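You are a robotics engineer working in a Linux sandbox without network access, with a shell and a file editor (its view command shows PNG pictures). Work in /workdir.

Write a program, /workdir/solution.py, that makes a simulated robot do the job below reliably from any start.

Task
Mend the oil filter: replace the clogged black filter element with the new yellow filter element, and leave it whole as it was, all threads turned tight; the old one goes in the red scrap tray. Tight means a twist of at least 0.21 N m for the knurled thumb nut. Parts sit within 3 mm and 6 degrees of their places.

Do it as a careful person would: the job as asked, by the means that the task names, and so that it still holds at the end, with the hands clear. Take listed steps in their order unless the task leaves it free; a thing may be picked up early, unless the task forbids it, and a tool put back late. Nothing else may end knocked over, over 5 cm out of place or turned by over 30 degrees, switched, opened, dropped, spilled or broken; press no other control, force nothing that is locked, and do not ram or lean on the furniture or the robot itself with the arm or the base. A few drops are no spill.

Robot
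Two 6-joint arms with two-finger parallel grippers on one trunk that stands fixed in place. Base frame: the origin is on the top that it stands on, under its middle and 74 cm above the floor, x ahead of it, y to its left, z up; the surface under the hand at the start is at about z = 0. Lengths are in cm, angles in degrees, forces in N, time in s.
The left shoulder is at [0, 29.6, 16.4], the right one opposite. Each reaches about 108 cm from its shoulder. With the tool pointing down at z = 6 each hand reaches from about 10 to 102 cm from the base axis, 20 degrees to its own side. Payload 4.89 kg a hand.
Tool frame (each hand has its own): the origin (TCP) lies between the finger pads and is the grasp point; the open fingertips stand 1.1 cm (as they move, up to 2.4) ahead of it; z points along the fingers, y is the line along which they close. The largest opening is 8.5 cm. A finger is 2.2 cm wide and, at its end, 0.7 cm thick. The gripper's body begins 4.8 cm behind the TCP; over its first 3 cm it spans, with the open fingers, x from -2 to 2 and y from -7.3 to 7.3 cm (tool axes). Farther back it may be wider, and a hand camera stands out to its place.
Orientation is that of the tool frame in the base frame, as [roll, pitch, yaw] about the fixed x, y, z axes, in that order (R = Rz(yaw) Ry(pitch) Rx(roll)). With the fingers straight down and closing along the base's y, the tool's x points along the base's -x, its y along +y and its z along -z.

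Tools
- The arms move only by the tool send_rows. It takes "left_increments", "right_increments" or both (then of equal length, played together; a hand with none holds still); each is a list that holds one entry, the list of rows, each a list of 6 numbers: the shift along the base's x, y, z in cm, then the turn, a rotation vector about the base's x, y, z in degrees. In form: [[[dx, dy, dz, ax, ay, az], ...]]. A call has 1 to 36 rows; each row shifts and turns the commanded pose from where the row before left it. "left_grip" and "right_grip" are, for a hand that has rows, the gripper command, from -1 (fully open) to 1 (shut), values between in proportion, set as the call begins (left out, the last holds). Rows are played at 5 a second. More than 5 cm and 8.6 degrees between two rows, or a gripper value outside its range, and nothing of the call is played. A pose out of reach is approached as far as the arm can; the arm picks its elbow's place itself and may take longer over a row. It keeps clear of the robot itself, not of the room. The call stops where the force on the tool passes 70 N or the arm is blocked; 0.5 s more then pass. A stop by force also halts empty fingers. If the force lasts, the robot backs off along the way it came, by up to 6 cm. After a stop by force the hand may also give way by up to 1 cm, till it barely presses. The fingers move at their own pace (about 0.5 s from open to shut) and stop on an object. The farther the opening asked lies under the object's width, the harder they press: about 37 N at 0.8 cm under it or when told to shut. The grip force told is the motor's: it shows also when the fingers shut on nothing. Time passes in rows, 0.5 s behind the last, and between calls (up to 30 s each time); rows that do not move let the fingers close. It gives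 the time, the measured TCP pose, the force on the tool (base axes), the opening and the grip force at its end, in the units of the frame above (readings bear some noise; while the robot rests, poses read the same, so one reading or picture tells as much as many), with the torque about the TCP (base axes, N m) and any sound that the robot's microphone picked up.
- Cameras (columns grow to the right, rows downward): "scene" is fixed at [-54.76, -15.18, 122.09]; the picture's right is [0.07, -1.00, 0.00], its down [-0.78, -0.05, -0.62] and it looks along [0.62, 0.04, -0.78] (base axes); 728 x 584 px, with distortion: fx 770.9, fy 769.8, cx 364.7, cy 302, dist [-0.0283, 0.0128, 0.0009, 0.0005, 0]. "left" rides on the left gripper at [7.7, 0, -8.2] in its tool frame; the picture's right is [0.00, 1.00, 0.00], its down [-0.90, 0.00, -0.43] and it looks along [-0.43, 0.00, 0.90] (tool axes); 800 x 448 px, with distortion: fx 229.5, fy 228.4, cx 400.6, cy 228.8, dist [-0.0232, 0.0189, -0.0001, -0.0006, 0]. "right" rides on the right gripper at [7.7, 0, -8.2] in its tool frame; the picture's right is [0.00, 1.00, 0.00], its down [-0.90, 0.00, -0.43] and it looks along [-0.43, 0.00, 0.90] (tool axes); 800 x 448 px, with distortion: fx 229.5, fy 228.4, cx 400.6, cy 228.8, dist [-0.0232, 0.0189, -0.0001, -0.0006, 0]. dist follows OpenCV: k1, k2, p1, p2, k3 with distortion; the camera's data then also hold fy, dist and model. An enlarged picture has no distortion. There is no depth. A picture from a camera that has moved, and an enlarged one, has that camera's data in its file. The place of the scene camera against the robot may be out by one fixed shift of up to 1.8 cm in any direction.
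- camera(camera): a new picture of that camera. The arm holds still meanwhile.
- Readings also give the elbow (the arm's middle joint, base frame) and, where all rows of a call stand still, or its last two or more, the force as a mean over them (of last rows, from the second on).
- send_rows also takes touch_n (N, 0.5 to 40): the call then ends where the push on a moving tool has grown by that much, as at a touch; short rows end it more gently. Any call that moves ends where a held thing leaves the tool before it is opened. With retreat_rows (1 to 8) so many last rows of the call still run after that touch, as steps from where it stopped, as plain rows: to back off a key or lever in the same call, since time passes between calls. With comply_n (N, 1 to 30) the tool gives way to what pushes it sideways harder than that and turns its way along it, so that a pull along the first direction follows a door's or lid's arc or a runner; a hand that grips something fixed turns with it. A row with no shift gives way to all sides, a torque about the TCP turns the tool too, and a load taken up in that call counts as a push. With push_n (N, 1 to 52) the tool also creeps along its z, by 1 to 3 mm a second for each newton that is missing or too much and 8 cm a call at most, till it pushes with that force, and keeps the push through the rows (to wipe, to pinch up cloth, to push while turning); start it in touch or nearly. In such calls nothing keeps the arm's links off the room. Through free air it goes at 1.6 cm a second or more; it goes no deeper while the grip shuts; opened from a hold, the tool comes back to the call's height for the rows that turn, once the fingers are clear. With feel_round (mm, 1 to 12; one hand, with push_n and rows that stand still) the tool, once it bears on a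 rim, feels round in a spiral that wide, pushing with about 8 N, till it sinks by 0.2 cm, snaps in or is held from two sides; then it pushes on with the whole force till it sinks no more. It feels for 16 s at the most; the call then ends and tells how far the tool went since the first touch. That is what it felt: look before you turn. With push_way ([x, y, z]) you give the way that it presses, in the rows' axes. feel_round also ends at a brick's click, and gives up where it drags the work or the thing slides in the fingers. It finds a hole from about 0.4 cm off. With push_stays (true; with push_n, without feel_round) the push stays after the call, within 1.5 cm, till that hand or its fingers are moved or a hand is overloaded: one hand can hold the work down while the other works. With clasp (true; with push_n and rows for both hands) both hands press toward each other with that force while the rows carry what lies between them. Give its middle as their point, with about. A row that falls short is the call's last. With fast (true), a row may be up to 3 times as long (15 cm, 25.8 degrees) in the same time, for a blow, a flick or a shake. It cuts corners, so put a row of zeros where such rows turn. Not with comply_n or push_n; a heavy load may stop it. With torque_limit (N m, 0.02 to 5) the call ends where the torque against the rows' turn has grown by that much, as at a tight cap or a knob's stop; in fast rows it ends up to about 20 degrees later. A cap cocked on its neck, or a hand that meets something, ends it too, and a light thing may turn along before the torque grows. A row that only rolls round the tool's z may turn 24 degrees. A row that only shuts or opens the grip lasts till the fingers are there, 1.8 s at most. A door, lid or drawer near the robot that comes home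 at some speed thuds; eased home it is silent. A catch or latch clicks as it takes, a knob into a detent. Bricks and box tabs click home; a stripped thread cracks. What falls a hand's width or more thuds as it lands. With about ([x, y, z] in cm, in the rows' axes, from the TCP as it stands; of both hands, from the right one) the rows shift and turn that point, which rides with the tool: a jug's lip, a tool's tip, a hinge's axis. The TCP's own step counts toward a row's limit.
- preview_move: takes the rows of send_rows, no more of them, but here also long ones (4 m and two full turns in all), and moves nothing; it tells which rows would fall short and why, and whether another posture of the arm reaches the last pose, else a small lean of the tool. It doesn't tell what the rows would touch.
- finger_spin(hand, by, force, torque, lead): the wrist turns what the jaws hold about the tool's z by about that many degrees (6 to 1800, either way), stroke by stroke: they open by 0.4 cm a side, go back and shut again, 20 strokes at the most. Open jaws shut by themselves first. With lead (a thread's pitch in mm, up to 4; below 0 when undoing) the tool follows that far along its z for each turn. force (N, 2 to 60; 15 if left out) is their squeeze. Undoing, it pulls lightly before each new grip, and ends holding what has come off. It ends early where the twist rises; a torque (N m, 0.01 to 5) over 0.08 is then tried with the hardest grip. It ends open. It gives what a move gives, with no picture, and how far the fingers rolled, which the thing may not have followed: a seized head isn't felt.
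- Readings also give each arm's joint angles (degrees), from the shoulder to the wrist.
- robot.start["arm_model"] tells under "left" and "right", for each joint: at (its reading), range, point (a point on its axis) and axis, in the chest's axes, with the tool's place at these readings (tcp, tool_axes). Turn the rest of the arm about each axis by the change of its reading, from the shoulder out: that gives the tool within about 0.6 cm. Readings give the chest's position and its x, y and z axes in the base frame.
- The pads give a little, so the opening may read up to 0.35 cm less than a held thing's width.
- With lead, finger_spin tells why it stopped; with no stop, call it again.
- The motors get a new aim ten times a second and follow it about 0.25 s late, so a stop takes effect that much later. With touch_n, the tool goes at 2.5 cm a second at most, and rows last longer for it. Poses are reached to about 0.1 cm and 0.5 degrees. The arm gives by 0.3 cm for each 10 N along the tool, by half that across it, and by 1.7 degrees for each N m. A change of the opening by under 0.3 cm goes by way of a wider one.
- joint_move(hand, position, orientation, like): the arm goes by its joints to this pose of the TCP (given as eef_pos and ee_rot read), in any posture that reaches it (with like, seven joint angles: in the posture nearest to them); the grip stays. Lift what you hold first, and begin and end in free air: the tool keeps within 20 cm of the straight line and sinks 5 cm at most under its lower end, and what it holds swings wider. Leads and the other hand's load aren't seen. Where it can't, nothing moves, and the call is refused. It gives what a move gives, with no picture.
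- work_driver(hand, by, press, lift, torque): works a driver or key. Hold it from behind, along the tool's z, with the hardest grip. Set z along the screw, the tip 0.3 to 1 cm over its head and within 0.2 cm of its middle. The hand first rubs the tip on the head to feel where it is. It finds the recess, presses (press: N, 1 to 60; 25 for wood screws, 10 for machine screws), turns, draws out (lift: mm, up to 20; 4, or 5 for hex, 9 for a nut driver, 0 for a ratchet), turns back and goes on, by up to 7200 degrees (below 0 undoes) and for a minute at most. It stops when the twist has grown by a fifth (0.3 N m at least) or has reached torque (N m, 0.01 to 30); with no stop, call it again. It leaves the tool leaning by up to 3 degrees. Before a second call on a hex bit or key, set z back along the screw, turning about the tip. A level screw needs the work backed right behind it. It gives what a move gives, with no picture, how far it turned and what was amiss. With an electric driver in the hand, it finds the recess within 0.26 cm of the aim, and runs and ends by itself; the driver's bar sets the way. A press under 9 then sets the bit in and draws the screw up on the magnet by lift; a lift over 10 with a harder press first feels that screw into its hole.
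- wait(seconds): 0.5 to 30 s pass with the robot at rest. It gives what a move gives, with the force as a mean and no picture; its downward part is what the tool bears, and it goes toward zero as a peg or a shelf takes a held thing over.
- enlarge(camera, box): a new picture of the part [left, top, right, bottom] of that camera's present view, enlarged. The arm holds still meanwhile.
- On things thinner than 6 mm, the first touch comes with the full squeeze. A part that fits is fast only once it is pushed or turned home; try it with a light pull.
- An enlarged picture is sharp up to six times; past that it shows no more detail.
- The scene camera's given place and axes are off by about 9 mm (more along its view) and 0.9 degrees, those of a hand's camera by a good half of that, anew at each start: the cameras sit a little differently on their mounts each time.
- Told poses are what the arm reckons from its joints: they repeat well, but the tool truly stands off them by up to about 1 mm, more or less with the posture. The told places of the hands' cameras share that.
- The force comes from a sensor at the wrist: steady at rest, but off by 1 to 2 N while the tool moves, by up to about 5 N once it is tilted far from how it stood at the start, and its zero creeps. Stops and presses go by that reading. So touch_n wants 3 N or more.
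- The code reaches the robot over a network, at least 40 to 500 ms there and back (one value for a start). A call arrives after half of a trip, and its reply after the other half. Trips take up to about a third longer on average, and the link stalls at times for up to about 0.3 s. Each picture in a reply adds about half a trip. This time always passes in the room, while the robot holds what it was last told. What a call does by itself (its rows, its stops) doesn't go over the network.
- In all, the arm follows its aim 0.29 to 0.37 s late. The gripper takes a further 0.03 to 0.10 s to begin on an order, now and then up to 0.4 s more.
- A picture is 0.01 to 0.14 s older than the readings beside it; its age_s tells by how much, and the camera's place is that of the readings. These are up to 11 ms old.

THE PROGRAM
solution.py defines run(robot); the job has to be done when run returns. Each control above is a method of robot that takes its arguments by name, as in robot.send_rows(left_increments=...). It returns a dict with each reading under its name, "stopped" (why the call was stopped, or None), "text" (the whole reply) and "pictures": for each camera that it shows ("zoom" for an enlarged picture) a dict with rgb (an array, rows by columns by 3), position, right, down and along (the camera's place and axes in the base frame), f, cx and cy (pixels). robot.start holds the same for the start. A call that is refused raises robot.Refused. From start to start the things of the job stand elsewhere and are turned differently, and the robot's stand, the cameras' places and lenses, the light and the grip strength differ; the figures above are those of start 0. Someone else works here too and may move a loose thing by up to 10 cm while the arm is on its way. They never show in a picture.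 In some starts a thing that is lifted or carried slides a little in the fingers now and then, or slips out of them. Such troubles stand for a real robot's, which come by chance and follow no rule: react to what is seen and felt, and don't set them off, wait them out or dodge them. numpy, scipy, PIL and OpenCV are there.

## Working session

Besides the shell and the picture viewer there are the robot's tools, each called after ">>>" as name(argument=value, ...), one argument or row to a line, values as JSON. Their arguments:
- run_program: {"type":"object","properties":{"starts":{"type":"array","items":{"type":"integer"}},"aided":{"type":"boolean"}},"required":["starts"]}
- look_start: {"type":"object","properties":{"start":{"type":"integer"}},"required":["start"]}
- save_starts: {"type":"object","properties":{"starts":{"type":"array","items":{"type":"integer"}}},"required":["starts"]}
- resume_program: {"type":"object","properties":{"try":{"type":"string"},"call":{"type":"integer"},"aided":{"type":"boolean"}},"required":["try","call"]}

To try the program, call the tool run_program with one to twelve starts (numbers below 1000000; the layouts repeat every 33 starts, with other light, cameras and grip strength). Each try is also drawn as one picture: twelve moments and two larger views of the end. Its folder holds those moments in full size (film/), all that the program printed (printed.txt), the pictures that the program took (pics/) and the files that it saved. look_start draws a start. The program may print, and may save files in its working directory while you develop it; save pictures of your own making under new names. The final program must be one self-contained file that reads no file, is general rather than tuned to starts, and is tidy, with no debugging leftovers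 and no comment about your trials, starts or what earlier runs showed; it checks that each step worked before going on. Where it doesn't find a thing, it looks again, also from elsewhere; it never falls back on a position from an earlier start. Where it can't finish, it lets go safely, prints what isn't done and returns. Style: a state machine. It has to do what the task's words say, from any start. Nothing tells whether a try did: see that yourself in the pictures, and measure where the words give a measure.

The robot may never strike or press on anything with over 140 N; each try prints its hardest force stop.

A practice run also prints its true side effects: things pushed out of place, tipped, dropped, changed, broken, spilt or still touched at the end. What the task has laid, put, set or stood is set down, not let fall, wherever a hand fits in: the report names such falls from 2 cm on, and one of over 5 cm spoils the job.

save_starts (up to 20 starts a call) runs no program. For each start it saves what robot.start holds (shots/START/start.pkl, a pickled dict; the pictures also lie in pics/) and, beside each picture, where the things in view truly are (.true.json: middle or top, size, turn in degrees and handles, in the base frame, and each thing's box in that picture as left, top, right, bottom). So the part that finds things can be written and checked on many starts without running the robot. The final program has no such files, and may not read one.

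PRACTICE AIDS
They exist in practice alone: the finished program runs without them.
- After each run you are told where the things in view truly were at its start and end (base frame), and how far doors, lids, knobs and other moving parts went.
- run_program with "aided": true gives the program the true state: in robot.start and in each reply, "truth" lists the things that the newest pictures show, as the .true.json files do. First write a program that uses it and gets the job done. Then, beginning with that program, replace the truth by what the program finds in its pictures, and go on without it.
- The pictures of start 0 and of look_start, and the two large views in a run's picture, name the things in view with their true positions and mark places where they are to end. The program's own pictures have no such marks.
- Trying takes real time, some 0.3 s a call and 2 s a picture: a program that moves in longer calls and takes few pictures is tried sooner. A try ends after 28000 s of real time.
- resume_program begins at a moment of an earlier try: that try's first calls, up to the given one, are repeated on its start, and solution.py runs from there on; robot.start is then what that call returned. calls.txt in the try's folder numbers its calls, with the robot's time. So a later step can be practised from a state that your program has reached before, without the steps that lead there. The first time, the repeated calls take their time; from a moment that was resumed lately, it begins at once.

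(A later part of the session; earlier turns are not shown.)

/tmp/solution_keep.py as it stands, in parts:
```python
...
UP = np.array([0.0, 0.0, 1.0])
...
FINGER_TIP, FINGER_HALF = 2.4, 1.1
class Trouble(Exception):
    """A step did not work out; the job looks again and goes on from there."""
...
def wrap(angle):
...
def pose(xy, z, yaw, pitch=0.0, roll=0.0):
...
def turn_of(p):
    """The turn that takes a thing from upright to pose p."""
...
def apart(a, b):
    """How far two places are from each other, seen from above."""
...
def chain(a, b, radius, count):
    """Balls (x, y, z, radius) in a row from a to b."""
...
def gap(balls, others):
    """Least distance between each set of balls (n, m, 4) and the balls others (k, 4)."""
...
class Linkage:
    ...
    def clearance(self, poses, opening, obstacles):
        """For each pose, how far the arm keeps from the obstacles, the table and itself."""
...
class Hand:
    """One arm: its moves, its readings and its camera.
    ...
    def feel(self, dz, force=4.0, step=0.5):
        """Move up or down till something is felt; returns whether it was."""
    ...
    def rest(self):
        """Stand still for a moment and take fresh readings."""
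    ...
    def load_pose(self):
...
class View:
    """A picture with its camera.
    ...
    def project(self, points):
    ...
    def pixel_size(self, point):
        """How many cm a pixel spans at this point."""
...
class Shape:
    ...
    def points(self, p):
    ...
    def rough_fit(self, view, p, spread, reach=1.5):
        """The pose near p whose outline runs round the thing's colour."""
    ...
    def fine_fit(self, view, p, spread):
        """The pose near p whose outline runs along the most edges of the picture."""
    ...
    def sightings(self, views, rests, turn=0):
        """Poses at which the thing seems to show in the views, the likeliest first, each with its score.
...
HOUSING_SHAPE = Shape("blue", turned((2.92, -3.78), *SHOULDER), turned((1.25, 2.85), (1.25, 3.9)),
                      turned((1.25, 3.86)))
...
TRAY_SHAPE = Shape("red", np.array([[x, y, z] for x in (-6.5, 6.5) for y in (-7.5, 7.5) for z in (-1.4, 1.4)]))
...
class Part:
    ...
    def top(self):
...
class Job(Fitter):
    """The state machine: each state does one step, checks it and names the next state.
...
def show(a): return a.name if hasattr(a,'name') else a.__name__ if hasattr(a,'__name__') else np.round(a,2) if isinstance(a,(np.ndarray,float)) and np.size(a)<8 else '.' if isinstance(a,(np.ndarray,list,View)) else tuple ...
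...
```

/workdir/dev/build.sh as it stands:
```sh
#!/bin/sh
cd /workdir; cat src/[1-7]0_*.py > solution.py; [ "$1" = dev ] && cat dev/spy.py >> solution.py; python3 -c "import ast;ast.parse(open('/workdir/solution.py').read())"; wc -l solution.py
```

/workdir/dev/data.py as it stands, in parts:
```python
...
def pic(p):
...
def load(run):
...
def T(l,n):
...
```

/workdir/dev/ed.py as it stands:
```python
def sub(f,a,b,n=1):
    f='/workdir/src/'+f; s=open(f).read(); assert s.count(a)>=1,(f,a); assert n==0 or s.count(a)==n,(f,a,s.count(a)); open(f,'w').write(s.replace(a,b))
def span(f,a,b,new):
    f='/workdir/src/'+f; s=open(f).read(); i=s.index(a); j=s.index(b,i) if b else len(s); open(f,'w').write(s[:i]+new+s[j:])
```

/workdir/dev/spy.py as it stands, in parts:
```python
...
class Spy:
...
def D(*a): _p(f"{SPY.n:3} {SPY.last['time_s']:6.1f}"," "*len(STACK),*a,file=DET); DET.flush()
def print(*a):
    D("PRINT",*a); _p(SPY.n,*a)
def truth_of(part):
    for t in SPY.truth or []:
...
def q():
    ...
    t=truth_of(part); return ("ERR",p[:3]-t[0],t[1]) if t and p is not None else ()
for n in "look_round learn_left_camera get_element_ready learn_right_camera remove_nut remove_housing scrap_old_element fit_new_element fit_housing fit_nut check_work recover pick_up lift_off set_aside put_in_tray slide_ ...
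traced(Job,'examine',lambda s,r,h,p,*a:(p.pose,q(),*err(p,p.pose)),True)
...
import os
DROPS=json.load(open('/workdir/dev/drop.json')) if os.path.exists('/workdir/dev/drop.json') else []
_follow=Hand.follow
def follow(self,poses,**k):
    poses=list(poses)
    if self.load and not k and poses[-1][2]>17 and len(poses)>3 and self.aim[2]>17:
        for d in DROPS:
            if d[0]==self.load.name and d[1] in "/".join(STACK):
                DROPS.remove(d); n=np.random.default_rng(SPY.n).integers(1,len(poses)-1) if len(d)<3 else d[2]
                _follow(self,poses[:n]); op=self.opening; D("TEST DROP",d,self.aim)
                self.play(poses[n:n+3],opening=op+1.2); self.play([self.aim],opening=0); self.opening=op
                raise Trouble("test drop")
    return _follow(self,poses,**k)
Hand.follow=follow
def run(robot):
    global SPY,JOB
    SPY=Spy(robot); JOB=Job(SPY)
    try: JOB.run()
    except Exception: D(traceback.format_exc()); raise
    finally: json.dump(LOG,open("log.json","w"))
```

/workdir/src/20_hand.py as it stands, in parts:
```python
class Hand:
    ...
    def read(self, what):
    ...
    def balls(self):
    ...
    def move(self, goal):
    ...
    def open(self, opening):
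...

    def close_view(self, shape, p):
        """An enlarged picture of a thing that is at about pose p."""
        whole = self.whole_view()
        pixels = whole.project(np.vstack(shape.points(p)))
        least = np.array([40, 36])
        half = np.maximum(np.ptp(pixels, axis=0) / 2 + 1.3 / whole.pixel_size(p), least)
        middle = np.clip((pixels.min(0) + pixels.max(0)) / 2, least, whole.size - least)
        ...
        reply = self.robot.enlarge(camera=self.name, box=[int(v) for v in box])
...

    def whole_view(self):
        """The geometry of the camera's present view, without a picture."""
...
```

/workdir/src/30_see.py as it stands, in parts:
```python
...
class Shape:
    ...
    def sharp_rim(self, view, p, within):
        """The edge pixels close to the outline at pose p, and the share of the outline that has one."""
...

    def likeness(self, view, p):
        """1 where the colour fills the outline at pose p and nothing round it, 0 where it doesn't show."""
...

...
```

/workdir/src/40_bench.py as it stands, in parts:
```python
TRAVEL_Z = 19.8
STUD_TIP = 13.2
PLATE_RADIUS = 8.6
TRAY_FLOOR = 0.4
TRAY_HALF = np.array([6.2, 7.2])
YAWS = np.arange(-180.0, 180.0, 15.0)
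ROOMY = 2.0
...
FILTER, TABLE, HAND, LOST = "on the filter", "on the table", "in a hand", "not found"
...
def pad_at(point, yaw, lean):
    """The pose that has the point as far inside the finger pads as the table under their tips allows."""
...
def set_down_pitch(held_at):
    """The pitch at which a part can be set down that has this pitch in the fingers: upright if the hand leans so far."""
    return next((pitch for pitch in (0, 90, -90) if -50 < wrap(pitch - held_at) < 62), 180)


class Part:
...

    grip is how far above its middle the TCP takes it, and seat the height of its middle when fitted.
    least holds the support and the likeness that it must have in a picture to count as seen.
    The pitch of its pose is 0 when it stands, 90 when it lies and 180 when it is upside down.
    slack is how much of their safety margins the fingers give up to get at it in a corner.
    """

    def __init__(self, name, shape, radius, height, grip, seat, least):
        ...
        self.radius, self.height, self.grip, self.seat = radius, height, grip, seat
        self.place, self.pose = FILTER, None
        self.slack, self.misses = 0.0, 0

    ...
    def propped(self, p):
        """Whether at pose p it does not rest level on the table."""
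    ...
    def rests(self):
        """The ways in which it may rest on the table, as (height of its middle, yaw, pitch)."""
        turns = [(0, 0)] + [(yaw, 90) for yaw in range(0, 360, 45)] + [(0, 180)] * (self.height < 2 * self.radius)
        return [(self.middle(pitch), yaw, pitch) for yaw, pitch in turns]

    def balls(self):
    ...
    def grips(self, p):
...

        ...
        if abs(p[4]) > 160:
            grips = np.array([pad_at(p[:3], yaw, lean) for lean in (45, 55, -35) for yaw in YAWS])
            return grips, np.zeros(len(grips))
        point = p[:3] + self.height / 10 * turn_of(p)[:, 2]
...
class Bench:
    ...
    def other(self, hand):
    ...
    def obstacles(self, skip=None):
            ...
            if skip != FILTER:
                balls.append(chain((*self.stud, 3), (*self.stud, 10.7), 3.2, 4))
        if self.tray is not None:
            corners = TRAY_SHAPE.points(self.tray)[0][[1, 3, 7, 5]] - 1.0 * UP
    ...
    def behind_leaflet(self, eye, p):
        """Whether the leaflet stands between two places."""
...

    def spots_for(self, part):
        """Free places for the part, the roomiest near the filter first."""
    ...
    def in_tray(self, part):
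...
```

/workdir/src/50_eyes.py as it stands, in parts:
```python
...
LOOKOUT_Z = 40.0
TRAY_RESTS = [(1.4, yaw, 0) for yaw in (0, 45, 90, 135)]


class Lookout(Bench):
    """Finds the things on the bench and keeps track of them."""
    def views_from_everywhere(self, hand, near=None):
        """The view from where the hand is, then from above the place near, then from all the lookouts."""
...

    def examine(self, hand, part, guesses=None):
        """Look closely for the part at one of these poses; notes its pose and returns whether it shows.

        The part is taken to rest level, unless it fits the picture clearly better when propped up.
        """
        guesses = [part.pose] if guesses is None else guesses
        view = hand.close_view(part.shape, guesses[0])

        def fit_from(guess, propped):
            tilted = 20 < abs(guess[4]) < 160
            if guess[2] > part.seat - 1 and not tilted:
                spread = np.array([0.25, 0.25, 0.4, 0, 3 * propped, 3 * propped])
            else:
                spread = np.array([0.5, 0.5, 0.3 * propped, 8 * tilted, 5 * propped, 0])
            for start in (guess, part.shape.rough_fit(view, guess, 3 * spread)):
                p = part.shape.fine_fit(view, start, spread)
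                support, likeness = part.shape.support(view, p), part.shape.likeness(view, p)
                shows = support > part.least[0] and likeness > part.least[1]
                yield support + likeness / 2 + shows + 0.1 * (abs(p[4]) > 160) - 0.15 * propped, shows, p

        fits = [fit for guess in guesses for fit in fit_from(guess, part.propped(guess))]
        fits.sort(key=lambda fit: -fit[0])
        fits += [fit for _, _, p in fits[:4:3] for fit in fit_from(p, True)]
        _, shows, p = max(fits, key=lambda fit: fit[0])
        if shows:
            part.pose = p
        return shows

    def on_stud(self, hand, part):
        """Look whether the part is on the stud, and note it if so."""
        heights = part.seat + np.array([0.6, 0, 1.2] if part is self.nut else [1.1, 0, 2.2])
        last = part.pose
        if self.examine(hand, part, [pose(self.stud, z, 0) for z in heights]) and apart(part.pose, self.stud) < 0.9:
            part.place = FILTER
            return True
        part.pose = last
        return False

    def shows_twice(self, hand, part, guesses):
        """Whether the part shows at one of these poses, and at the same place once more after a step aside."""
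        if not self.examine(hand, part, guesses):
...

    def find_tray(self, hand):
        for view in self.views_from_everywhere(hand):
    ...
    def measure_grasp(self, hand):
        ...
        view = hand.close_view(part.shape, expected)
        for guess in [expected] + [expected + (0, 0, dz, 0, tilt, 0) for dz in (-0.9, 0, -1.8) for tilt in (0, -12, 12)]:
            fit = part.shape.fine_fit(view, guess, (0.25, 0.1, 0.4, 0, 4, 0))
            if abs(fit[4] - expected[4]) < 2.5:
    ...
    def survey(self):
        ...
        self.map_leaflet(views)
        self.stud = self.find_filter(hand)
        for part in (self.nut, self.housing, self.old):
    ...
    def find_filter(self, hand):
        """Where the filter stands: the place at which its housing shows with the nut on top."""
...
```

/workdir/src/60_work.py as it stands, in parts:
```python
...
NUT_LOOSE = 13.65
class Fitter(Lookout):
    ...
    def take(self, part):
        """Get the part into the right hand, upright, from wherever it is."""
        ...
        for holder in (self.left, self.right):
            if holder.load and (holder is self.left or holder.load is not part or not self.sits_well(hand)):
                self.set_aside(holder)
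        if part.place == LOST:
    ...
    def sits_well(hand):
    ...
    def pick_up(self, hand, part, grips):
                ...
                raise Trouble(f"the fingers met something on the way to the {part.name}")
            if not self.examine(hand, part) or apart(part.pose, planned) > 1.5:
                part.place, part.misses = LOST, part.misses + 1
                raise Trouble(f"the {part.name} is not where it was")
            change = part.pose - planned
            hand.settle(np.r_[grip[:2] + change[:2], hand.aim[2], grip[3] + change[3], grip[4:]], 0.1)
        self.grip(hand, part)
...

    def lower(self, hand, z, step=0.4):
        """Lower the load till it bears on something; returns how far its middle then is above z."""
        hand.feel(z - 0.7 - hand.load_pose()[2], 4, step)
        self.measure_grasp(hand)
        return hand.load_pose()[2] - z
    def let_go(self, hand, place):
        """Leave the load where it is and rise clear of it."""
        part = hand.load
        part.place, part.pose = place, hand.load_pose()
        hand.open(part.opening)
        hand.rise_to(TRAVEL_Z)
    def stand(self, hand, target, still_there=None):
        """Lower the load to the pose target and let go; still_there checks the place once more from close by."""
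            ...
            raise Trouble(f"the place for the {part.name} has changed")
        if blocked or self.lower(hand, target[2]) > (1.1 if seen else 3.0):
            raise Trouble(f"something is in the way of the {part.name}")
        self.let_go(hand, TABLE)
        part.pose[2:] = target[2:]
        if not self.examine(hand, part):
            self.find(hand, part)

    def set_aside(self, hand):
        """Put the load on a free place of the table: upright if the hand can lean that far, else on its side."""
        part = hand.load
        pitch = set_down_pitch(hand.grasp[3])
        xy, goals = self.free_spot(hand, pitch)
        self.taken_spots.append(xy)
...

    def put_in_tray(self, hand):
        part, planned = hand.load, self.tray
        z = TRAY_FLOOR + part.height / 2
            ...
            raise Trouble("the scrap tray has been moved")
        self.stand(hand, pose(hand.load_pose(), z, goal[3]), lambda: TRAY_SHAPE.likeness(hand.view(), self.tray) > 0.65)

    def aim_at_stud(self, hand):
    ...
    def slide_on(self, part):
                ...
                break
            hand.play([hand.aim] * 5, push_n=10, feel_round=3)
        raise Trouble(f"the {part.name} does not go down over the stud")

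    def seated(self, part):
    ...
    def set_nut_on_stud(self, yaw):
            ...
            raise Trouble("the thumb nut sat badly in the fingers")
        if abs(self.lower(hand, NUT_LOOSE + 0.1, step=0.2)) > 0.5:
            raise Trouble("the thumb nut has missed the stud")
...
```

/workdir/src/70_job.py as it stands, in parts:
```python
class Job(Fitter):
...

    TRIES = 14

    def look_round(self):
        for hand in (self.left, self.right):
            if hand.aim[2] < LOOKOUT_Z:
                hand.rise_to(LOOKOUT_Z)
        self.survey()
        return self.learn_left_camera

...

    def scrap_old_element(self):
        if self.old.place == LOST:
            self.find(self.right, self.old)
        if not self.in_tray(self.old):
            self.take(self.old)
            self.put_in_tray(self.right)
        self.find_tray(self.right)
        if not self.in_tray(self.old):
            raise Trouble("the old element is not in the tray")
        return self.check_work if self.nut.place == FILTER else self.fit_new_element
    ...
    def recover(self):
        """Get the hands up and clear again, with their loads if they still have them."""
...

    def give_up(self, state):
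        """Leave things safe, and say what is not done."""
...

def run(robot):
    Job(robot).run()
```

```bash
cd /workdir && cp -r src src_bak_028 && python3 - <<'E'
exec(open('dev/ed.py').read())
# --- hand: one enlarged picture may cover several guesses
sub('20_hand.py','''    def close_view(self, shape, p):
        """An enlarged picture of a thing that is at about pose p."""
        whole = self.whole_view()
        pixels = whole.project(np.vstack(shape.points(p)))
        least = np.array([40, 36])
        half = np.maximum(np.ptp(pixels, axis=0) / 2 + 1.3 / whole.pixel_size(p), least)''','''    def close_view(self, shape, *poses):
        """An enlarged picture of a thing that is at about one of these poses."""
        whole = self.whole_view()
        pixels = whole.project(np.vstack([piece for p in poses for piece in shape.points(p)]))
        least = np.array([40, 36])
        half = np.maximum(np.ptp(pixels, axis=0) / 2 + 1.3 / whole.pixel_size(poses[0]), least)''')
# --- bench
sub('40_bench.py','''STUD_TIP = 13.2
PLATE_RADIUS = 8.6
''','''STUD_TIP = 13.2
RIM_Z = 5.0
PLATE_RADIUS = 8.6
TABLE_DEPTH = 77.0
''')
sub('40_bench.py','''    """The pitch at which a part can be set down that has this pitch in the fingers: upright if the hand leans so far."""''',
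'''    """The pitch at which to set down a part that has this pitch in the fingers: upright if the hand can lean so."""''')
sub('40_bench.py','''    slack is how much of their safety margins the fingers give up to get at it in a corner.
''','''    slack is how much of their safety margins the fingers give up to get at it in a corner,
    and misses counts the vain attempts to take it up or to set it down.
''')
sub('40_bench.py','''        self.place, self.pose = FILTER, None
''','''        self.bulk = (shape.pieces[0][:, 2].min() + shape.pieces[0][:, 2].max()) / 2
        self.place, self.pose = FILTER, None
''')
sub('40_bench.py','''        turns = [(0, 0)] + [(yaw, 90) for yaw in range(0, 360, 45)] + [(0, 180)] * (self.height < 2 * self.radius)
        return [(self.middle(pitch), yaw, pitch) for yaw, pitch in turns]
''','''        turns = [(0, 0)] + [(yaw, 90) for yaw in range(0, 360, 45)] + [(0, 180)] * (self.bulk != 0)
        return [(self.middle(pitch), yaw, pitch) for yaw, pitch in turns]

    def turned_over(self, p):
        """The pose that is most easily mistaken for pose p: end for end, with the main piece where it was."""
        middle = p[:3] + 2 * self.bulk * turn_of(p)[:, 2]
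        return pose(middle, middle[2] if 20 < abs(p[4]) < 160 else p[2], wrap(p[3] + 180), wrap(180 - p[4]))
''')
sub('40_bench.py','''            grips = np.array([pad_at(p[:3], yaw, lean) for lean in (45, 55, -35) for yaw in YAWS])
''','''            point = p[:3] + max(self.height / 2 - FINGER_TIP, 0) * UP
            grips = np.array([pad_at(point, yaw, lean) for lean in (45, 55, -35) for yaw in YAWS])
''')
sub('40_bench.py','''                balls.append(chain((*self.stud, 3), (*self.stud, 10.7), 3.2, 4))
''','''                radius = 0.3 + max([0.5] + [part.radius for part in self.parts if part.place == FILTER])
                balls += [chain((*self.stud, RIM_Z), (*self.stud, STUD_TIP + 0.7 - radius), radius, 7),
                          [[*self.stud, RIM_Z - 2.8, 3.5]]]
''')
sub('40_bench.py','''    def spots_for(self, part):''','''    def in_sight(self, eye, p):
        """Whether a place is on the table, and not hidden by the leaflet."""
        return 0 < gap(np.array([[[*p[:3], 0]]]), self.wall)[0] < TABLE_DEPTH and not self.behind_leaflet(eye, p)

    def spots_for(self, part):''')
# --- eyes
span('50_eyes.py','    def examine(','    def find_tray(','''    def examine(self, hand, part, guesses=None):
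        """Look closely for the part at one of these poses; notes its pose and returns whether it shows.

        The part is taken to rest level, unless it fits the picture clearly better when propped up.
        """
        guesses = [part.pose] if guesses is None else guesses
        view = hand.close_view(part.shape, *guesses)

        def fits_from(guess, propped):
            tilted = 20 < abs(guess[4]) < 160
            if self.threaded(part, guess):
                spread = np.array([0.25, 0.25, 0.4, 0, 3 * propped, 3 * propped])
            else:
                spread = np.array([0.5, 0.5, 0.3 * propped, 8 * tilted, 5 * propped, 0])
            for start in (guess, part.shape.rough_fit(view, guess, 3 * spread)):
                p = part.shape.fine_fit(view, start, spread)
                support, likeness = part.shape.support(view, p), part.shape.likeness(view, p)
                shows = support > part.least[0] and likeness > part.least[1]
                collar_up = part is self.nut and abs(p[4]) > 160
                yield Fit(support + likeness / 2 + shows + 0.1 * collar_up - 0.15 * propped, shows, p)

        def ranked(fits):
            return sorted(fits, key=lambda fit: -fit.score)

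        fits = ranked(fit for guess in guesses for fit in fits_from(guess, part.propped(guess)))
        best = fits[0].pose
        if part.bulk and not self.threaded(part, best) and (part is self.housing or 20 < abs(best[4]) < 160):
            fits = ranked([*fits, *fits_from(part.turned_over(best), part.propped(best))])
        best = ranked(fits + [fit for level in fits[:4:3] for fit in fits_from(level.pose, True)])[0]
        if best.shows:
            part.pose = best.pose
        return best.shows

    def threaded(self, part, p):
        """Whether at pose p the part has the stud through its hole."""
        return -1 < p[2] - part.seat < 3.3 and abs(p[4]) < 20 and apart(p, self.stud) < 0.9

    def along_stud(self, part):
        return [pose(self.stud, part.seat + dz, 0) for dz in ((0.6, 0, 1.2) if part is self.nut else (1.1, 0, 2.2))]

    def perches(self, part):
        """Where a part may have come to rest that fell on the filter: on the stud, on the rim or hooked on."""
        perches = self.along_stud(part) + [pose(self.stud, STUD_TIP, 0)] * (part is self.housing)
        for yaw in YAWS[::2]:
            way = np.array([np.cos(np.radians(yaw)), np.sin(np.radians(yaw))])
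            perches += [pose(self.stud + (part.radius + 0.9) * way, RIM_Z + part.height / 2, 0),
                        pose(self.stud + (part.radius + 0.5) * way, RIM_Z + part.radius, yaw + 90, 90)]
            perches += [pose(self.stud + 2.8 * way, STUD_TIP, yaw, 42)] * (part is self.housing)
        return perches

    def on_stud(self, hand, part):
        """Look whether the part is on the stud, and note it if so."""
        last = part.pose
        if self.examine(hand, part, self.along_stud(part)) and self.threaded(part, part.pose):
            part.place = FILTER
            return True
        part.pose = last
        return False

    def shows_twice(self, hand, part, guesses):
        """Whether the part shows at one of these poses, and at the same place once more after a step aside."""
        last, here = part.pose, hand.aim
        if not self.examine(hand, part, guesses):
            return False
        steps = [here + (x, y, 0, 0, 0, 0) for x, y in ((4, 0), (-4, 0), (0, 4), (0, -4))]
        obstacles = np.vstack([self.obstacles(), self.other(hand).balls()])
        first, part.pose = part.pose, last
        hand.move(steps[hand.links.clearance(np.array(steps), hand.opening, obstacles).argmax()])
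        again = self.examine(hand, part, [first]) and apart(part.pose, first) < 0.6 and self.in_sight(here, part.pose)
        if not again:
            part.pose = last
        hand.move(here)
        return again

    def likely_poses(self, part, view):
        """Sets of poses at which to look closely for a part that this view may show."""
        if part.pose is not None and apart(part.pose, self.stud) < 12:
            yield self.perches(part)
        tried = []
        for score, p in part.shape.sightings([view], part.rests(), 20):
            if score < 0.35 or len(tried) == 3:
                return
            if all(apart(p, earlier) > 3 for earlier in tried) and self.in_sight(view.position, p):
                tried.append(p)
                yield [p] + [pose(p, *rest) for rest in part.rests()]

    def find(self, hand, part):
        """Look for a part that is not where it was."""
        part.place = LOST
        for view in self.views_from_everywhere(hand, part.pose):
            if any(self.shows_twice(hand, part, guesses) for guesses in self.likely_poses(part, view)):
                part.place = FILTER if self.threaded(part, part.pose) else TABLE
                return
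        raise Trouble(f"the {part.name} is nowhere to be seen")

''')
sub('50_eyes.py','''TRAY_RESTS = [(1.4, yaw, 0) for yaw in (0, 45, 90, 135)]
''','''TRAY_RESTS = [(1.4, yaw, 0) for yaw in (0, 45, 90, 135)]

Fit = namedtuple("Fit", "score shows pose")
''')
sub('50_eyes.py','''        for guess in [expected] + [expected + (0, 0, dz, 0, tilt, 0) for dz in (-0.9, 0, -1.8) for tilt in (0, -12, 12)]:
            fit = part.shape.fine_fit(view, guess, (0.25, 0.1, 0.4, 0, 4, 0))''','''        for slide in [(0, 0, dz, 0, tilt, 0) for dz in (0, -0.9, -1.8) for tilt in (0, -12, 12)]:
            fit = part.shape.fine_fit(view, expected + slide, (0.25, 0.1, 0.4, 0, 4, 0))''')
E
grep -n "find_filter" -A12 src/50_eyes.py | tail -14
```

```text
--
177:    def find_filter(self, hand):
178-        """Where the filter stands: the place at which its housing shows with the nut on top."""
179-        for view in self.views_from_everywhere(hand):
180-            for score, p in HOUSING_SHAPE.sightings([view], [(self.housing.seat, 0, 0)])[:2]:
181-                if (score > 0.4 and not self.behind_leaflet(view.position, p)
182-                        and self.examine(hand, self.nut, [pose(p, self.nut.seat, 0)])):
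183-                    return self.nut.pose[:2]
184-        raise Trouble("the filter is nowhere to be seen")
185-
186-    def map_leaflet(self, views):
187-        marks = np.vstack([marks_in_space(*pair) for pair in zip(views[::2], views[1::2])])
188-        robot = np.vstack([MAST, self.left.balls()])
189-        apart_from_robot = gap(np.c_[marks, np.zeros(len(marks))][:, None], robot) > 3
```

```bash
cd /workdir && python3 - <<'E'
exec(open('dev/ed.py').read())
span('50_eyes.py','    def find_filter(','    def map_leaflet','''    def find_filter(self, hand):
        """Find the place at which the housing shows with the nut on top."""
        for view in self.views_from_everywhere(hand):
            for score, p in HOUSING_SHAPE.sightings([view], [(self.housing.seat, 0, 0)])[:2]:
                self.stud = p[:2]
                if (score > 0.4 and not self.behind_leaflet(view.position, p)
                        and self.examine(hand, self.nut, [pose(p, self.nut.seat, 0)])):
                    self.stud = self.nut.pose[:2]
                    return
        raise Trouble("the filter is nowhere to be seen")

''')
sub('50_eyes.py','self.stud = self.find_filter(hand)','self.find_filter(hand)')
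sub('50_eyes.py','''self.along_stud(part) + [pose(self.stud, STUD_TIP, 0)] * (part is self.housing)''','self.along_stud(part)')
sub('50_eyes.py','''        if part.pose is not None and apart(part.pose, self.stud) < 12:
            yield self.perches(part)''','''        covered = any(other.place == FILTER and other.seat >= part.seat for other in self.parts)
        if not covered and part.pose is not None and apart(part.pose, self.stud) < 12:
            yield self.perches(part)''')
E
rm -f /tmp/m.png; python3 dev/mont.py /tmp/m.png 2 728 runs/028_start216/pics/000_scene.png runs/028_start225/pics/000_scene.png; ls /tmp/m.png
```

```text
/tmp/m.png
```

View /tmp/m.png

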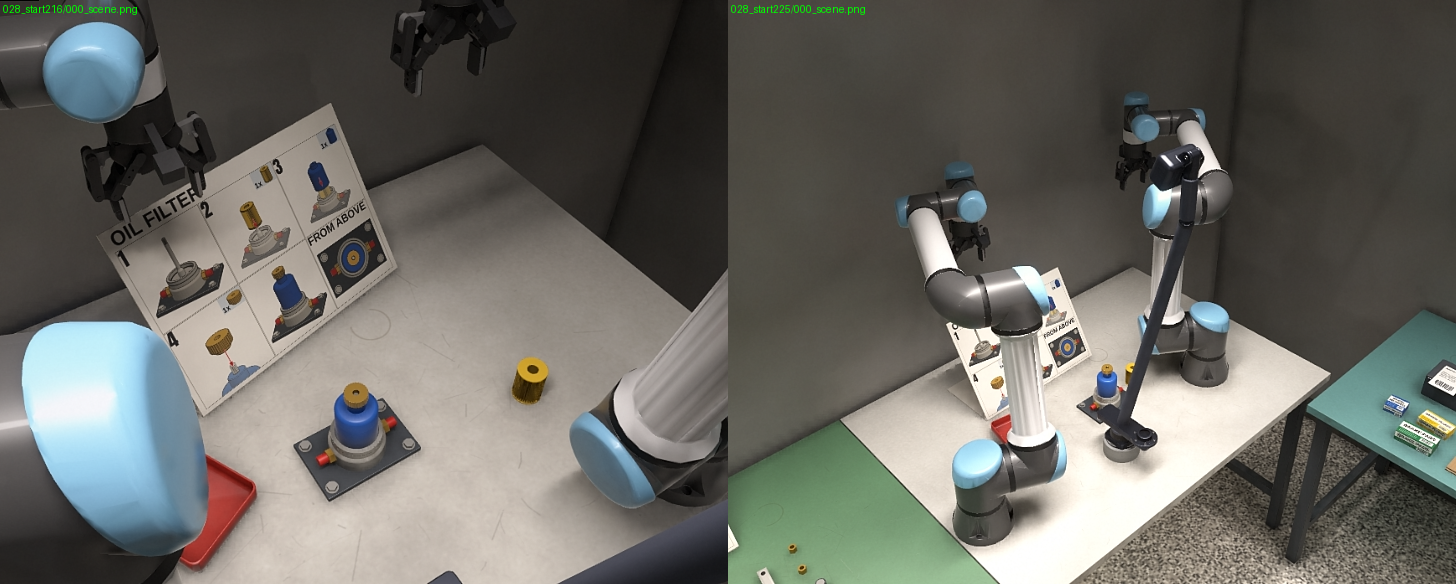

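```bash
cd /workdir && python3 - <<'E'
exec(open('dev/ed.py').read())
sub('40_bench.py','TABLE_DEPTH = 77.0','TABLE_DEPTH = 88.0')
sub('60_work.py','''            if holder.load and (holder is self.left or holder.load is not part or not self.sits_well(hand)):
''','''            if holder.load and (holder is self.left or holder.load is not part or part.misses
                                or not self.sits_well(hand)):
''')
sub('60_work.py','''            if not self.examine(hand, part) or apart(part.pose, planned) > 1.5:
                part.place, part.misses = LOST, part.misses + 1
                raise Trouble(f"the {part.name} is not where it was")
            change = part.pose - planned
''','''            if not self.examine(hand, part):
                part.place, part.misses = LOST, part.misses + 1
                raise Trouble(f"the {part.name} is not where it was")
            change = np.r_[part.pose[:3] - planned[:3], wrap(part.pose[3:] - planned[3:])]
            if apart(part.pose, planned) > 1.5 or np.abs(change[3:5]).max() > 25:
                part.misses += 1
                raise Trouble(f"the {part.name} does not lie as it seemed from afar")
''')
sub('60_work.py','''    def lower(self, hand, z, step=0.4):
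        """Lower the load till it bears on something; returns how far its middle then is above z."""
        hand.feel(z - 0.7 - hand.load_pose()[2], 4, step)
''','''    def lower(self, hand, z):
        """Lower the load till it bears on something; returns how far its middle then is above z."""
        way = hand.load_pose()[2] - z
        if way < 1 or not hand.feel(0.6 - way, 4, 0.4):
            hand.feel(z - 0.7 - hand.load_pose()[2], 4, 0.2)
''')
sub('60_work.py','self.lower(hand, NUT_LOOSE + 0.1, step=0.2)','self.lower(hand, NUT_LOOSE + 0.1)')
sub('60_work.py','''        part.place, part.pose = place, hand.load_pose()
        hand.open(part.opening)''','''        part.place, part.pose, part.misses = place, hand.load_pose(), 0
        hand.open(part.opening)''')
sub('60_work.py','''        if blocked or self.lower(hand, target[2]) > (1.1 if seen else 3.0):
            raise''','''        if blocked or self.lower(hand, target[2]) > (1.1 if seen and part.misses < 2 else 3.0):
            part.misses += 1
            raise''')
sub('60_work.py','''            hand.play([hand.aim] * 5, push_n=10, feel_round=3)
        raise''','''            hand.play([hand.aim] * 5, push_n=10, feel_round=3)
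        part.misses += 1
        raise''')
sub('60_work.py','''        self.stand(hand, pose(hand.load_pose(), z, goal[3]), lambda: TRAY_SHAPE.likeness(hand.view(), self.tray) > 0.65)
''','''        target = pose(hand.load_pose(), z, goal[3])
        self.stand(hand, target, lambda: TRAY_SHAPE.likeness(hand.view(), self.tray) > 0.65)
''')
sub('60_work.py','''    def put_in_tray(self, hand):
''','''    def set_down_here(self, hand):
        """Lower the load straight down on whatever is under it, and let go."""
        hand.feel(FINGER_TIP - hand.aim[2], 4, 0.4)
        self.let_go(hand, TABLE)

    def put_in_tray(self, hand):
''')
span('70_job.py','    TRIES = 14','    def look_round','''    TRIES = 14

    def __init__(self, robot):
        super().__init__(robot)
        self.entered = Counter()
        self.old_was_set_down = False

''')
span('70_job.py','    def scrap_old_element','        self.find_tray(self.right)','''    def scrap_old_element(self):
        """An element that has only fallen into the tray is taken up again and set down, if that can be done."""
        if self.old.place == LOST:
            self.find(self.right, self.old)
        if not self.in_tray(self.old) or not (self.old_was_set_down or self.entered["scrap_old_element"] > 6):
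            self.take(self.old)
            self.put_in_tray(self.right)
            self.old_was_set_down = True
''')
span('70_job.py','    def give_up','def run(robot)','''    def give_up(self, step):
        """Leave things safe, and say what is not done."""
        for hand in (self.right, self.left):
            for put_down in (self.set_aside, self.set_aside, self.set_aside, self.set_down_here):
                if hand.load:
                    self.attempt(put_down, hand)
        print(f"Not done: stopped at the step '{step.replace('_', ' ')}'.")
        for part in self.parts:
            print(f"The {part.name} is {part.place}.")

    def attempt(self, action, *arguments):
        """Run an action and return its result; after any trouble get clear and return the action itself."""
        try:
            return action(*arguments)
        except Exception as trouble:
            print(f"Trouble: {trouble}.")
        try:
            self.recover()
        except Exception as trouble:
            print(f"Trouble while getting clear: {trouble}.")
        return action

    def run(self):
        state = self.look_round
        while state:
            self.entered[state.__name__] += 1
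            if self.entered[state.__name__] > self.TRIES:
                self.give_up(state.__name__)
                return
            state = self.attempt(state)
        print("Done: the new element is in, the nut is tight and the old element is in the tray.")


''')
s=open('dev/spy.py').read()
s=s.replace('''def print(*a):
    D("PRINT",*a)''','''def print(*a):
    if sys.exc_info()[0] not in (None,Trouble): D(traceback.format_exc()); _p("UNEXPECTED")
    D("PRINT",*a)''')
s=s.replace("if len(d)<3 else d[2]","if len(d)<3 else d[2]%len(poses)")
s=s.replace('''Hand.follow=follow
''','''Hand.follow=follow
_play=Hand.play
def play(self,poses,*a,**k):
    poses=list(poses); r=_play(self,poses,*a,**k)
    if r=="fell short": D("FELL SHORT",len(poses),poses[-1],self.aim,self.read("ft_force"),self.read("joint angles"))
    return r
Hand.play=play
''')
open('dev/spy.py','w').write(s)
E
dev/build.sh dev; grep -n "taken_spots" src/*.py; awk 'length>120{print FILENAME": "FNR}' src/*.py
python3 -c "
import pickle;s=pickle.load(open('/workdir/shots/0/start.pkl','rb'));print([k for k in s if 'joint' in k])"
```

```text
1780 solution.py
src/40_bench.py:118:        self.taken_spots = []
src/40_bench.py:221:                           + [[*xy, 0, 0] for xy in self.taken_spots])
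src/60_work.py:184:        self.taken_spots.append(xy)
src/60_work.py:187:        self.taken_spots.pop()
['left_joint angles', 'right_joint angles']
```

```bash
cd /workdir && sed -i 's/self.read("joint angles")/self.reading.get(self.name+"_joint angles")/' dev/spy.py && cat > dev/eval_flip.py <<'E'
exec(open('/workdir/dev/off.py').read())
import glob
class H:
    def close_view(s,*a): return s.v
h=H(); rng=np.random.default_rng(0)
mode=sys.argv[1]
for run in sorted(sum([glob.glob(f'/workdir/runs/{r}_*') for r in sys.argv[2:]],[])):
    try: L=load(run)
    except Exception: continue
    J=Job(R); J.stud=np.array([T(l,'hous') for l in L if T(l,'hous')][0]['centre'][:2]); n=0
    for l in L:
        t=T(l,'hous')
        if l['kind']!='enlarge' or not t or 'examine housing' not in l['tag'] or t['centre'][2]>5: continue
        lying=45<t['tilt']<135
        if lying!=(mode=='lying'): continue
        n+=1
        if n>(12 if lying else 4): break
        h.v=View(pic(l['path']),np.array(l['mount']),np.array(l['white']))
        c=np.array(t['centre']); px=h.v.project(c)
        if not ((px>60)&(px<h.v.size-60)).all(): continue
        p=c+np.r_[rng.normal(size=2)*0.3,0]
        G=[pose(p,*r) for r in J.housing.rests()] if lying else [pose(p,3.9,0)]
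        J.housing.pose=G[0]; t0=time.time(); ok=J.examine(h,J.housing,G); q=J.housing.pose
        print(run[-12:],l['path'][-12:],ok,q,'err',q[:3]-c,'tilt',t['tilt'],'sup %.2f'%HOUSING_SHAPE.support(h.v,q),'%.1fs'%(time.time()-t0))
E
(python3 dev/eval_flip.py lying 019 020 023 024 028 > /tmp/a.txt 2>&1 &) ; python3 dev/eval_flip.py up 023 024 028 > /tmp/b.txt 2>&1; sleep 45; cut -c15-150 /tmp/a.txt | sed 's/  */ /g'; echo; wc -l /tmp/b.txt; awk '{print}' /tmp/b.txt | sed 's/  */ /g' | grep -v "True .* 0\. 0\. 0\. \] err" | cut -c1-150; grep -o "sup [0-9.]*" /tmp/b.txt | sort | head -8
```

```text
t recent call last):
ir/dev/eval_flip.py", line 22, in <module>
*r) for r in J.housing.rests()] if lying else [pose(p,3.9,0)]
 ~~~~~~~~~~~~~~~^^
g>", line 752, in rests
't multiply sequence by non-int of type 'numpy.bool'

80 /tmp/b.txt
023_start198 239_zoom.png True [ 38.09 -30.04 2.13 -180. -179.73 0. ] err [ 0.09 -0.04 -1.77] tilt 0 sup 0.98 0.5s
023_start198 292_zoom.png True [ 38.11 -29.94 2.2 -180. -179.79 0. ] err [ 0.11 0.06 -1.7 ] tilt 0 sup 0.90 0.4s
023_start212 322_zoom.png False [14.4 7.81 3.9 0. 0. 0. ] err [-0.2 0.11 0. ] tilt 0 sup 0.22 0.4s
023_start215 318_zoom.png True [ 26.01 27.96 2.23 -180. -179.81 0. ] err [ 0.11 -0.04 -1.67] tilt 0 sup 0.79 0.4s
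024_start204 263_zoom.png True [ 8.02 -14. 2.24 -180. -180.47 0. ] err [-0.08 0. -1.66] tilt 0 sup 0.97 0.4s
024_start208 340_zoom.png True [ 23.99 -22.02 3.81 0. -1.39 0. ] err [-0.01 -0.02 -0.09] tilt 0 sup 0.93 0.5s
024_start214 291_zoom.png True [ 38.1 -30.06 2.2 -180. -179.67 0. ] err [-0. 0.14 -1.7 ] tilt 0 sup 0.93 0.5s
028_start216 263_zoom.png True [ 38.19 -22.21 3.9 -180. -180. 0. ] err [-0.11 -0.11 0. ] tilt 180 sup 0.96 0.4s
028_start216 392_zoom.png True [ 38.19 -22.09 3.9 -180. -180. 0. ] err [-0.11 0.01 0. ] tilt 180 sup 0.91 0.4s
028_start216 396_zoom.png True [ 38.2 -22.1 3.9 -180. -180. 0. ] err [-0.1 -0. 0. ] tilt 180 sup 0.99 0.4s
028_start216 398_zoom.png True [ 38.18 -22.07 3.9 -180. -180. 0. ] err [-0.12 0.03 0. ] tilt 180 sup 0.98 0.4s
028_start220 284_zoom.png True [ 35.83 17.73 1.84 -180. -180.29 0. ] err [ 0.13 -0.17 -2.06] tilt 0 sup 1.00 0.5s
028_start222 245_zoom.png True [ 29.53 -42.04 2.14 -180. -179.79 0. ] err [-0.17 -0.04 -1.76] tilt 0 sup 0.93 0.5s
028_start222 251_zoom.png True [ 29.69 -41.98 2.3 -180. -179.71 0. ] err [-0.01 0.02 -1.6 ] tilt 0 sup 0.93 0.5s
028_start224 660_zoom.png True [ 42.08 -35.93 2.26 -180. -180.54 0. ] err [-0.02 0.07 -1.64] tilt 0 sup 0.93 0.4s
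sup 0.22
sup 0.64
sup 0.71
sup 0.71
sup 0.72
sup 0.77
sup 0.77
sup 0.77
```

```bash
cd /workdir && python3 - <<'E'
exec(open('dev/ed.py').read())
sub('40_bench.py','[(0, 180)] * (self.bulk != 0)','[(0, 180)] * bool(self.bulk)')
sub('50_eyes.py','''                shows = support > part.least[0] and likeness > part.least[1]
                collar_up = part is self.nut and abs(p[4]) > 160
                yield Fit(support + likeness / 2 + shows + 0.1 * collar_up - 0.15 * propped, shows, p)
''','''                shows = support > part.least[0] and likeness > part.least[1] and p[2] > part.middle(p[4]) - 0.6
                odds = (0.1 if part is self.nut else -0.15) * (abs(p[4]) > 160) - 0.15 * propped
                yield Fit(support + likeness / 2 + shows + odds, shows, p)
''')
E
(python3 dev/eval_flip.py lying 019 020 023 024 028 > /tmp/a.txt 2>&1 &) ; python3 dev/eval_flip.py up 023 024 028 > /tmp/b.txt 2>&1; sleep 30; cut -c5-150 /tmp/a.txt | sed 's/  */ /g'; echo; wc -l /tmp/b.txt; awk '{print}' /tmp/b.txt | sed 's/  */ /g' | grep -v "True .* 0\. 0\. 0\. \] err" | cut -c1-150; grep -o "sup [0-9.]*" /tmp/b.txt | sort | head -8
```

```text
start133 270_zoom.png True [ 31.1 -38.14 2.9 220.45 90. 0. ] err [ 0.1 -0.04 0. ] tilt 90 sup 0.88 4.1s
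start133 272_zoom.png True [ 31.07 -38.14 2.9 220.33 90. 0. ] err [ 0.07 -0.04 0. ] tilt 90 sup 0.84 3.3s
start133 228_zoom.png True [ 43.19 -17.74 2.9 132.64 90. 0. ] err [ 0.09 -0.14 0. ] tilt 90 sup 0.85 3.2s
start133 231_zoom.png True [ 43.19 -17.76 2.9 132.67 90. 0. ] err [ 0.09 -0.16 0. ] tilt 90 sup 0.81 3.6s
start216 237_zoom.png True [ 2.78 -18.18 2.9 169.75 90. 0. ] err [-1.62 0.52 0. ] tilt 90 sup 0.88 2.3s
start216 239_zoom.png True [ 2.76 -18.13 2.9 169.78 90. 0. ] err [-1.64 0.57 0. ] tilt 90 sup 0.91 3.7s
start216 244_zoom.png True [ 4.18 -18.64 2.9 -10.08 90. 0. ] err [-0.22 0.06 0. ] tilt 90 sup 0.94 3.2s
start216 248_zoom.png True [ 4.26 -18.74 2.9 -10.71 90. 0. ] err [-0.14 -0.04 0. ] tilt 90 sup 0.99 3.6s
start218 231_zoom.png True [ 31.55 -39.99 2.9 296.39 90. 0. ] err [0.15 0.01 0. ] tilt 90 sup 0.85 3.6s
start218 233_zoom.png True [ 31.57 -39.88 2.9 295.95 90. 0. ] err [0.17 0.12 0. ] tilt 90 sup 0.59 3.8s
start218 239_zoom.png True [ 31.41 -40.07 2.9 295.87 90. 0. ] err [ 0.01 -0.07 0. ] tilt 90 sup 0.96 3.3s
start218 243_zoom.png True [ 30.68 -38.65 2.9 116.62 90. 0. ] err [-0.72 1.35 0. ] tilt 90 sup 0.99 2.9s
start220 236_zoom.png True [ 46.66 -41.11 2.9 284.12 90. 0. ] err [ 0.56 -1.51 0. ] tilt 90 sup 0.90 3.5s
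start220 239_zoom.png True [ 46.65 -41.03 2.9 284.23 90. 0. ] err [ 0.55 -1.43 0. ] tilt 90 sup 0.90 2.7s
start220 244_zoom.png True [ 46.24 -39.85 2.9 104.02 90. 0. ] err [ 0.14 -0.25 0. ] tilt 90 sup 0.82 3.1s
start220 248_zoom.png True [ 46.19 -39.86 2.9 103.88 90. 0. ] err [ 0.09 -0.26 0. ] tilt 90 sup 0.89 3.3s
start220 258_zoom.png True [ 39.61 -41.93 2.9 58.89 90. 0. ] err [ 0.11 -0.23 0. ] tilt 90 sup 0.83 2.1s
start220 260_zoom.png True [ 39.61 -41.9 2.9 58.79 90. 0. ] err [ 0.11 -0.2 0. ] tilt 90 sup 0.71 2.2s
start220 266_zoom.png True [ 39.62 -41.78 2.9 58.04 90. 0. ] err [ 0.12 -0.08 0. ] tilt 90 sup 0.87 4.1s
start220 269_zoom.png True [ 38.92 -43.22 2.9 240.64 90. 0. ] err [-0.58 -1.52 0. ] tilt 90 sup 0.99 3.3s
start224 289_zoom.png True [ 29.3 -22.87 2.9 33.38 90. 0. ] err [0. 0.03 0.1 ] tilt 90 sup 0.86 3.4s
start224 291_zoom.png True [ 29.35 -22.86 2.9 33.49 90. 0. ] err [0.05 0.04 0.1 ] tilt 90 sup 0.84 3.5s
start224 296_zoom.png True [ 29.29 -22.93 2.9 33.24 90. 0. ] err [-0.01 -0.03 0.1 ] tilt 90 sup 0.85 3.6s
start224 300_zoom.png True [ 29.3 -22.95 2.9 33.04 90. 0. ] err [ 0. -0.05 0.1 ] tilt 90 sup 0.99 3.1s
start224 309_zoom.png True [ 28.5 -23.52 2.54 31.35 85.12 0. ] err [ 0.1 0.08 -0.36] tilt 90 sup 0.91 1.6s
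start224 311_zoom.png True [ 28.4 -23.6 2.9 31.16 90. 0. ] err [-0. 0. 0.] tilt 90 sup 0.82 1.7s
start224 317_zoom.png True [ 28.47 -23.6 2.77 31.39 86.94 0. ] err [ 0.07 0. -0.13] tilt 90 sup 0.99 1.6s
start224 321_zoom.png True [ 28.36 -23.68 2.9 31.37 90. 0. ] err [-0.04 -0.08 0. ] tilt 90 sup 0.95 1.7s
start224 336_zoom.png True [ 23.86 -34.17 2.9 60.18 90. 0. ] err [-0.04 0.03 0.1 ] tilt 90 sup 0.86 1.6s
start224 340_zoom.png True [ 24.01 -34.07 2.9 59.5 90. 0. ] err [0.11 0.13 0.1 ] tilt 90 sup 0.88 1.6s
start224 344_zoom.png True [ 23.17 -35.48 2.82 240.47 89.7 0. ] err [-0.73 -1.28 0.02] tilt 90 sup 1.00 1.6s
start224 671_zoom.png True [ 38.64 -32.65 2.9 138.01 90. 0. ] err [0.04 0.05 0. ] tilt 90 sup 0.93 1.7s
start225 257_zoom.png True [ 36.14 -33.36 2.9 157.58 90. 0. ] err [ 0.04 -0.16 0. ] tilt 90 sup 0.87 1.7s
start225 259_zoom.png True [ 36.1 -33.37 2.9 157.17 90. 0. ] err [-0. -0.17 0. ] tilt 90 sup 0.77 1.7s
start225 265_zoom.png True [ 36.12 -33.36 2.9 156.86 90. 0. ] err [ 0.02 -0.16 0. ] tilt 90 sup 0.78 1.6s
start225 268_zoom.png True [ 35.96 -33.53 2.7 157.33 86.41 0. ] err [-0.04 -0.03 -0.1 ] tilt 90 sup 0.76 1.8s
start225 280_zoom.png True [ 35.34 -32.46 2.9 157.55 90. 0. ] err [ 0.04 -0.06 0. ] tilt 90 sup 0.89 1.7s
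start225 282_zoom.png True [ 35.32 -32.42 2.9 158.02 90. 0. ] err [ 0.02 -0.02 0. ] tilt 90 sup 0.94 1.7s
start225 288_zoom.png True [ 35.34 -32.48 2.7 158.03 87.04 0. ] err [ 0.04 -0.08 -0.2 ] tilt 90 sup 0.92 1.7s
start225 291_zoom.png True [ 35.61 -32.03 2.9 157.73 90. 0. ] err [ 0.11 -0.13 0.1 ] tilt 90 sup 0.59 1.9s

80 /tmp/b.txt
023_start212 322_zoom.png False [14.4 7.81 3.9 0. 0. 0. ] err [-0.2 0.11 0. ] tilt 0 sup 0.22 1.2s
024_start208 340_zoom.png True [ 23.99 -22.02 3.81 0. -1.39 0. ] err [-0.01 -0.02 -0.09] tilt 0 sup 0.93 1.1s
028_start216 263_zoom.png True [ 38.19 -22.21 3.9 -180. -180. 0. ] err [-0.11 -0.11 0. ] tilt 180 sup 0.96 0.5s
028_start216 392_zoom.png True [ 38.19 -22.09 3.9 -180. -180. 0. ] err [-0.11 0.01 0. ] tilt 180 sup 0.91 0.8s
028_start216 396_zoom.png True [ 38.2 -22.1 3.9 -180. -180. 0. ] err [-0.1 -0. 0. ] tilt 180 sup 0.99 0.8s
028_start216 398_zoom.png True [ 38.18 -22.07 3.9 -180. -180. 0. ] err [-0.12 0.03 0. ] tilt 180 sup 0.98 0.8s
sup 0.22
sup 0.64
sup 0.64
sup 0.70
sup 0.71
sup 0.71
sup 0.72
sup 0.74
```

```bash
cd /workdir && python3 - <<'E'
exec(open('dev/ed.py').read())
sub('40_bench.py','''        self.bulk = (shape.pieces[0][:, 2].min() + shape.pieces[0][:, 2].max()) / 2
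''','''        widths = apart(shape.pieces[0], (0, 0))
        self.bulk = shape.pieces[0][widths > widths.max() - 0.02, 2].mean().round(2)
''')
sub('40_bench.py','''    grip is how far above its middle the TCP takes it, and seat the height of its middle when fitted.
''','''    grip is how far above its middle the TCP takes it, and seat the height of its middle when fitted.
    bulk is how far above its middle its widest stretch is centred; it is 0 where both ends are alike.
''')
sub('40_bench.py','with the main piece where it was','with the bulk where it was')
sub('30_see.py','''    def likeness(self, view, p):''','''    def evidence(self, view, p):
        """The length (cm) of the outline at pose p along which the picture shows an edge, less that of the rest."""
        rim, share = self.sharp_rim(view, p, 0.08)
        return len(rim) * (2 - 1 / max(share, 0.01)) * max(view.pixel_size(p), 0.16)

    def likeness(self, view, p):''')
span('50_eyes.py','                odds = ','        if best.shows:','''                collar_up = part is self.nut and abs(p[4]) > 160
                yield Fit(support + likeness / 2 + shows + 0.1 * collar_up - 0.15 * propped, shows, p)

        def ranked(fits):
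            return sorted(fits, key=lambda fit: -fit.score)

        fits = ranked(fit for guess in guesses for fit in fits_from(guess, part.propped(guess)))
        best = ranked(fits + [fit for level in fits[:4:3] for fit in fits_from(level.pose, True)])[0]
        if part.bulk and not self.threaded(part, best.pose) and (part is self.housing or 20 < abs(best.pose[4]) < 160):
            rival = ranked(fits_from(part.turned_over(best.pose), part.propped(best.pose)))[0]
            best = max(best, rival, key=lambda fit: (fit.shows, part.shape.evidence(view, fit.pose)))
''')
s=open('dev/eval_flip.py').read()
s=s.replace("mode=sys.argv[1]","mode=sys.argv[1]; KEY,ATT,TAG=(('nut','nut','examine thumb nut') if 'nut' in mode else ('hous','housing','examine housing')); mode=mode.replace('nut','')")
s=s.replace("t=T(l,'hous')\n","t=T(l,KEY); P=getattr(J,ATT)\n").replace("'examine housing' not in","TAG not in").replace("J.housing.","P.").replace("h,J.housing,G","h,P,G").replace("HOUSING_SHAPE","P.shape")
s=s.replace("if lying else [pose(p,3.9,0)]","if lying or n%2 else [pose(p,P.height/2,0)]")
s=s.replace("print(run[-12:],","(np.linalg.norm((q[:3]-c)[:2])>0.35 or not ok or abs(abs(q[4])-t['tilt'])>20 or print(end='.')) and print('\\n',run[-12:],")
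open('dev/eval_flip.py','w').write(s)
E
(python3 dev/eval_flip.py lying 019 020 023 024 028 > /tmp/a.txt 2>&1; python3 dev/eval_flip.py lyingnut 019 020 022 023 024 028 > /tmp/c.txt 2>&1 ) & python3 dev/eval_flip.py up 023 024 028 > /tmp/b.txt 2>&1; wait; for f in a b c; do echo "== $f"; sed 's/  */ /g' /tmp/$f.txt | cut -c1-150; done
```

```text
== a
.....
 028_start216 239_zoom.png True [ 4.24 -18.39 2.9 -9.84 90. 0. ] err [-0.16 0.31 0. ] tilt 90 sup 0.87 3.5s
..................................
== b
...........
 023_start212 322_zoom.png False [14.4 7.81 3.9 0. 0. 0. ] err [-0.2 0.11 0. ] tilt 0 sup 0.22 0.5s
....................................................................
== c
..
 022_start133 180_zoom.png False [ 19.34 -11.69 0.85 0. 0. 0. ] err [-0.16 0.11 -0.65] tilt 90 sup 0.23 2.8s
............
```

```bash
cd /workdir && python3 - <<'E'
s=open('dev/spy.py').read()
s=s.replace('''    SPY=Spy(robot); JOB=Job(SPY)
''','''    SPY=Spy(robot); JOB=Job(SPY)
    if DROPS and isinstance(DROPS[0][0],list):
        k=int(robot.start["pictures"]["scene"]["rgb"].sum())%len(DROPS); DROPS[:]=DROPS[k]; _p("drops",DROPS)
''')
open('dev/spy.py','w').write(s)
import json
json.dump([[["old element","put_in_tray",-1],["housing","slide_on"]],[["old element","put_in_tray",1],["thumb nut","screw_down"]],[["old element","put_in_tray",-1],["new element","slide_on",-2],["thumb nut","remove_nut"]]],open('dev/drop.json','w'))
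E
dev/build.sh dev
```

```text
1789 solution.py
```

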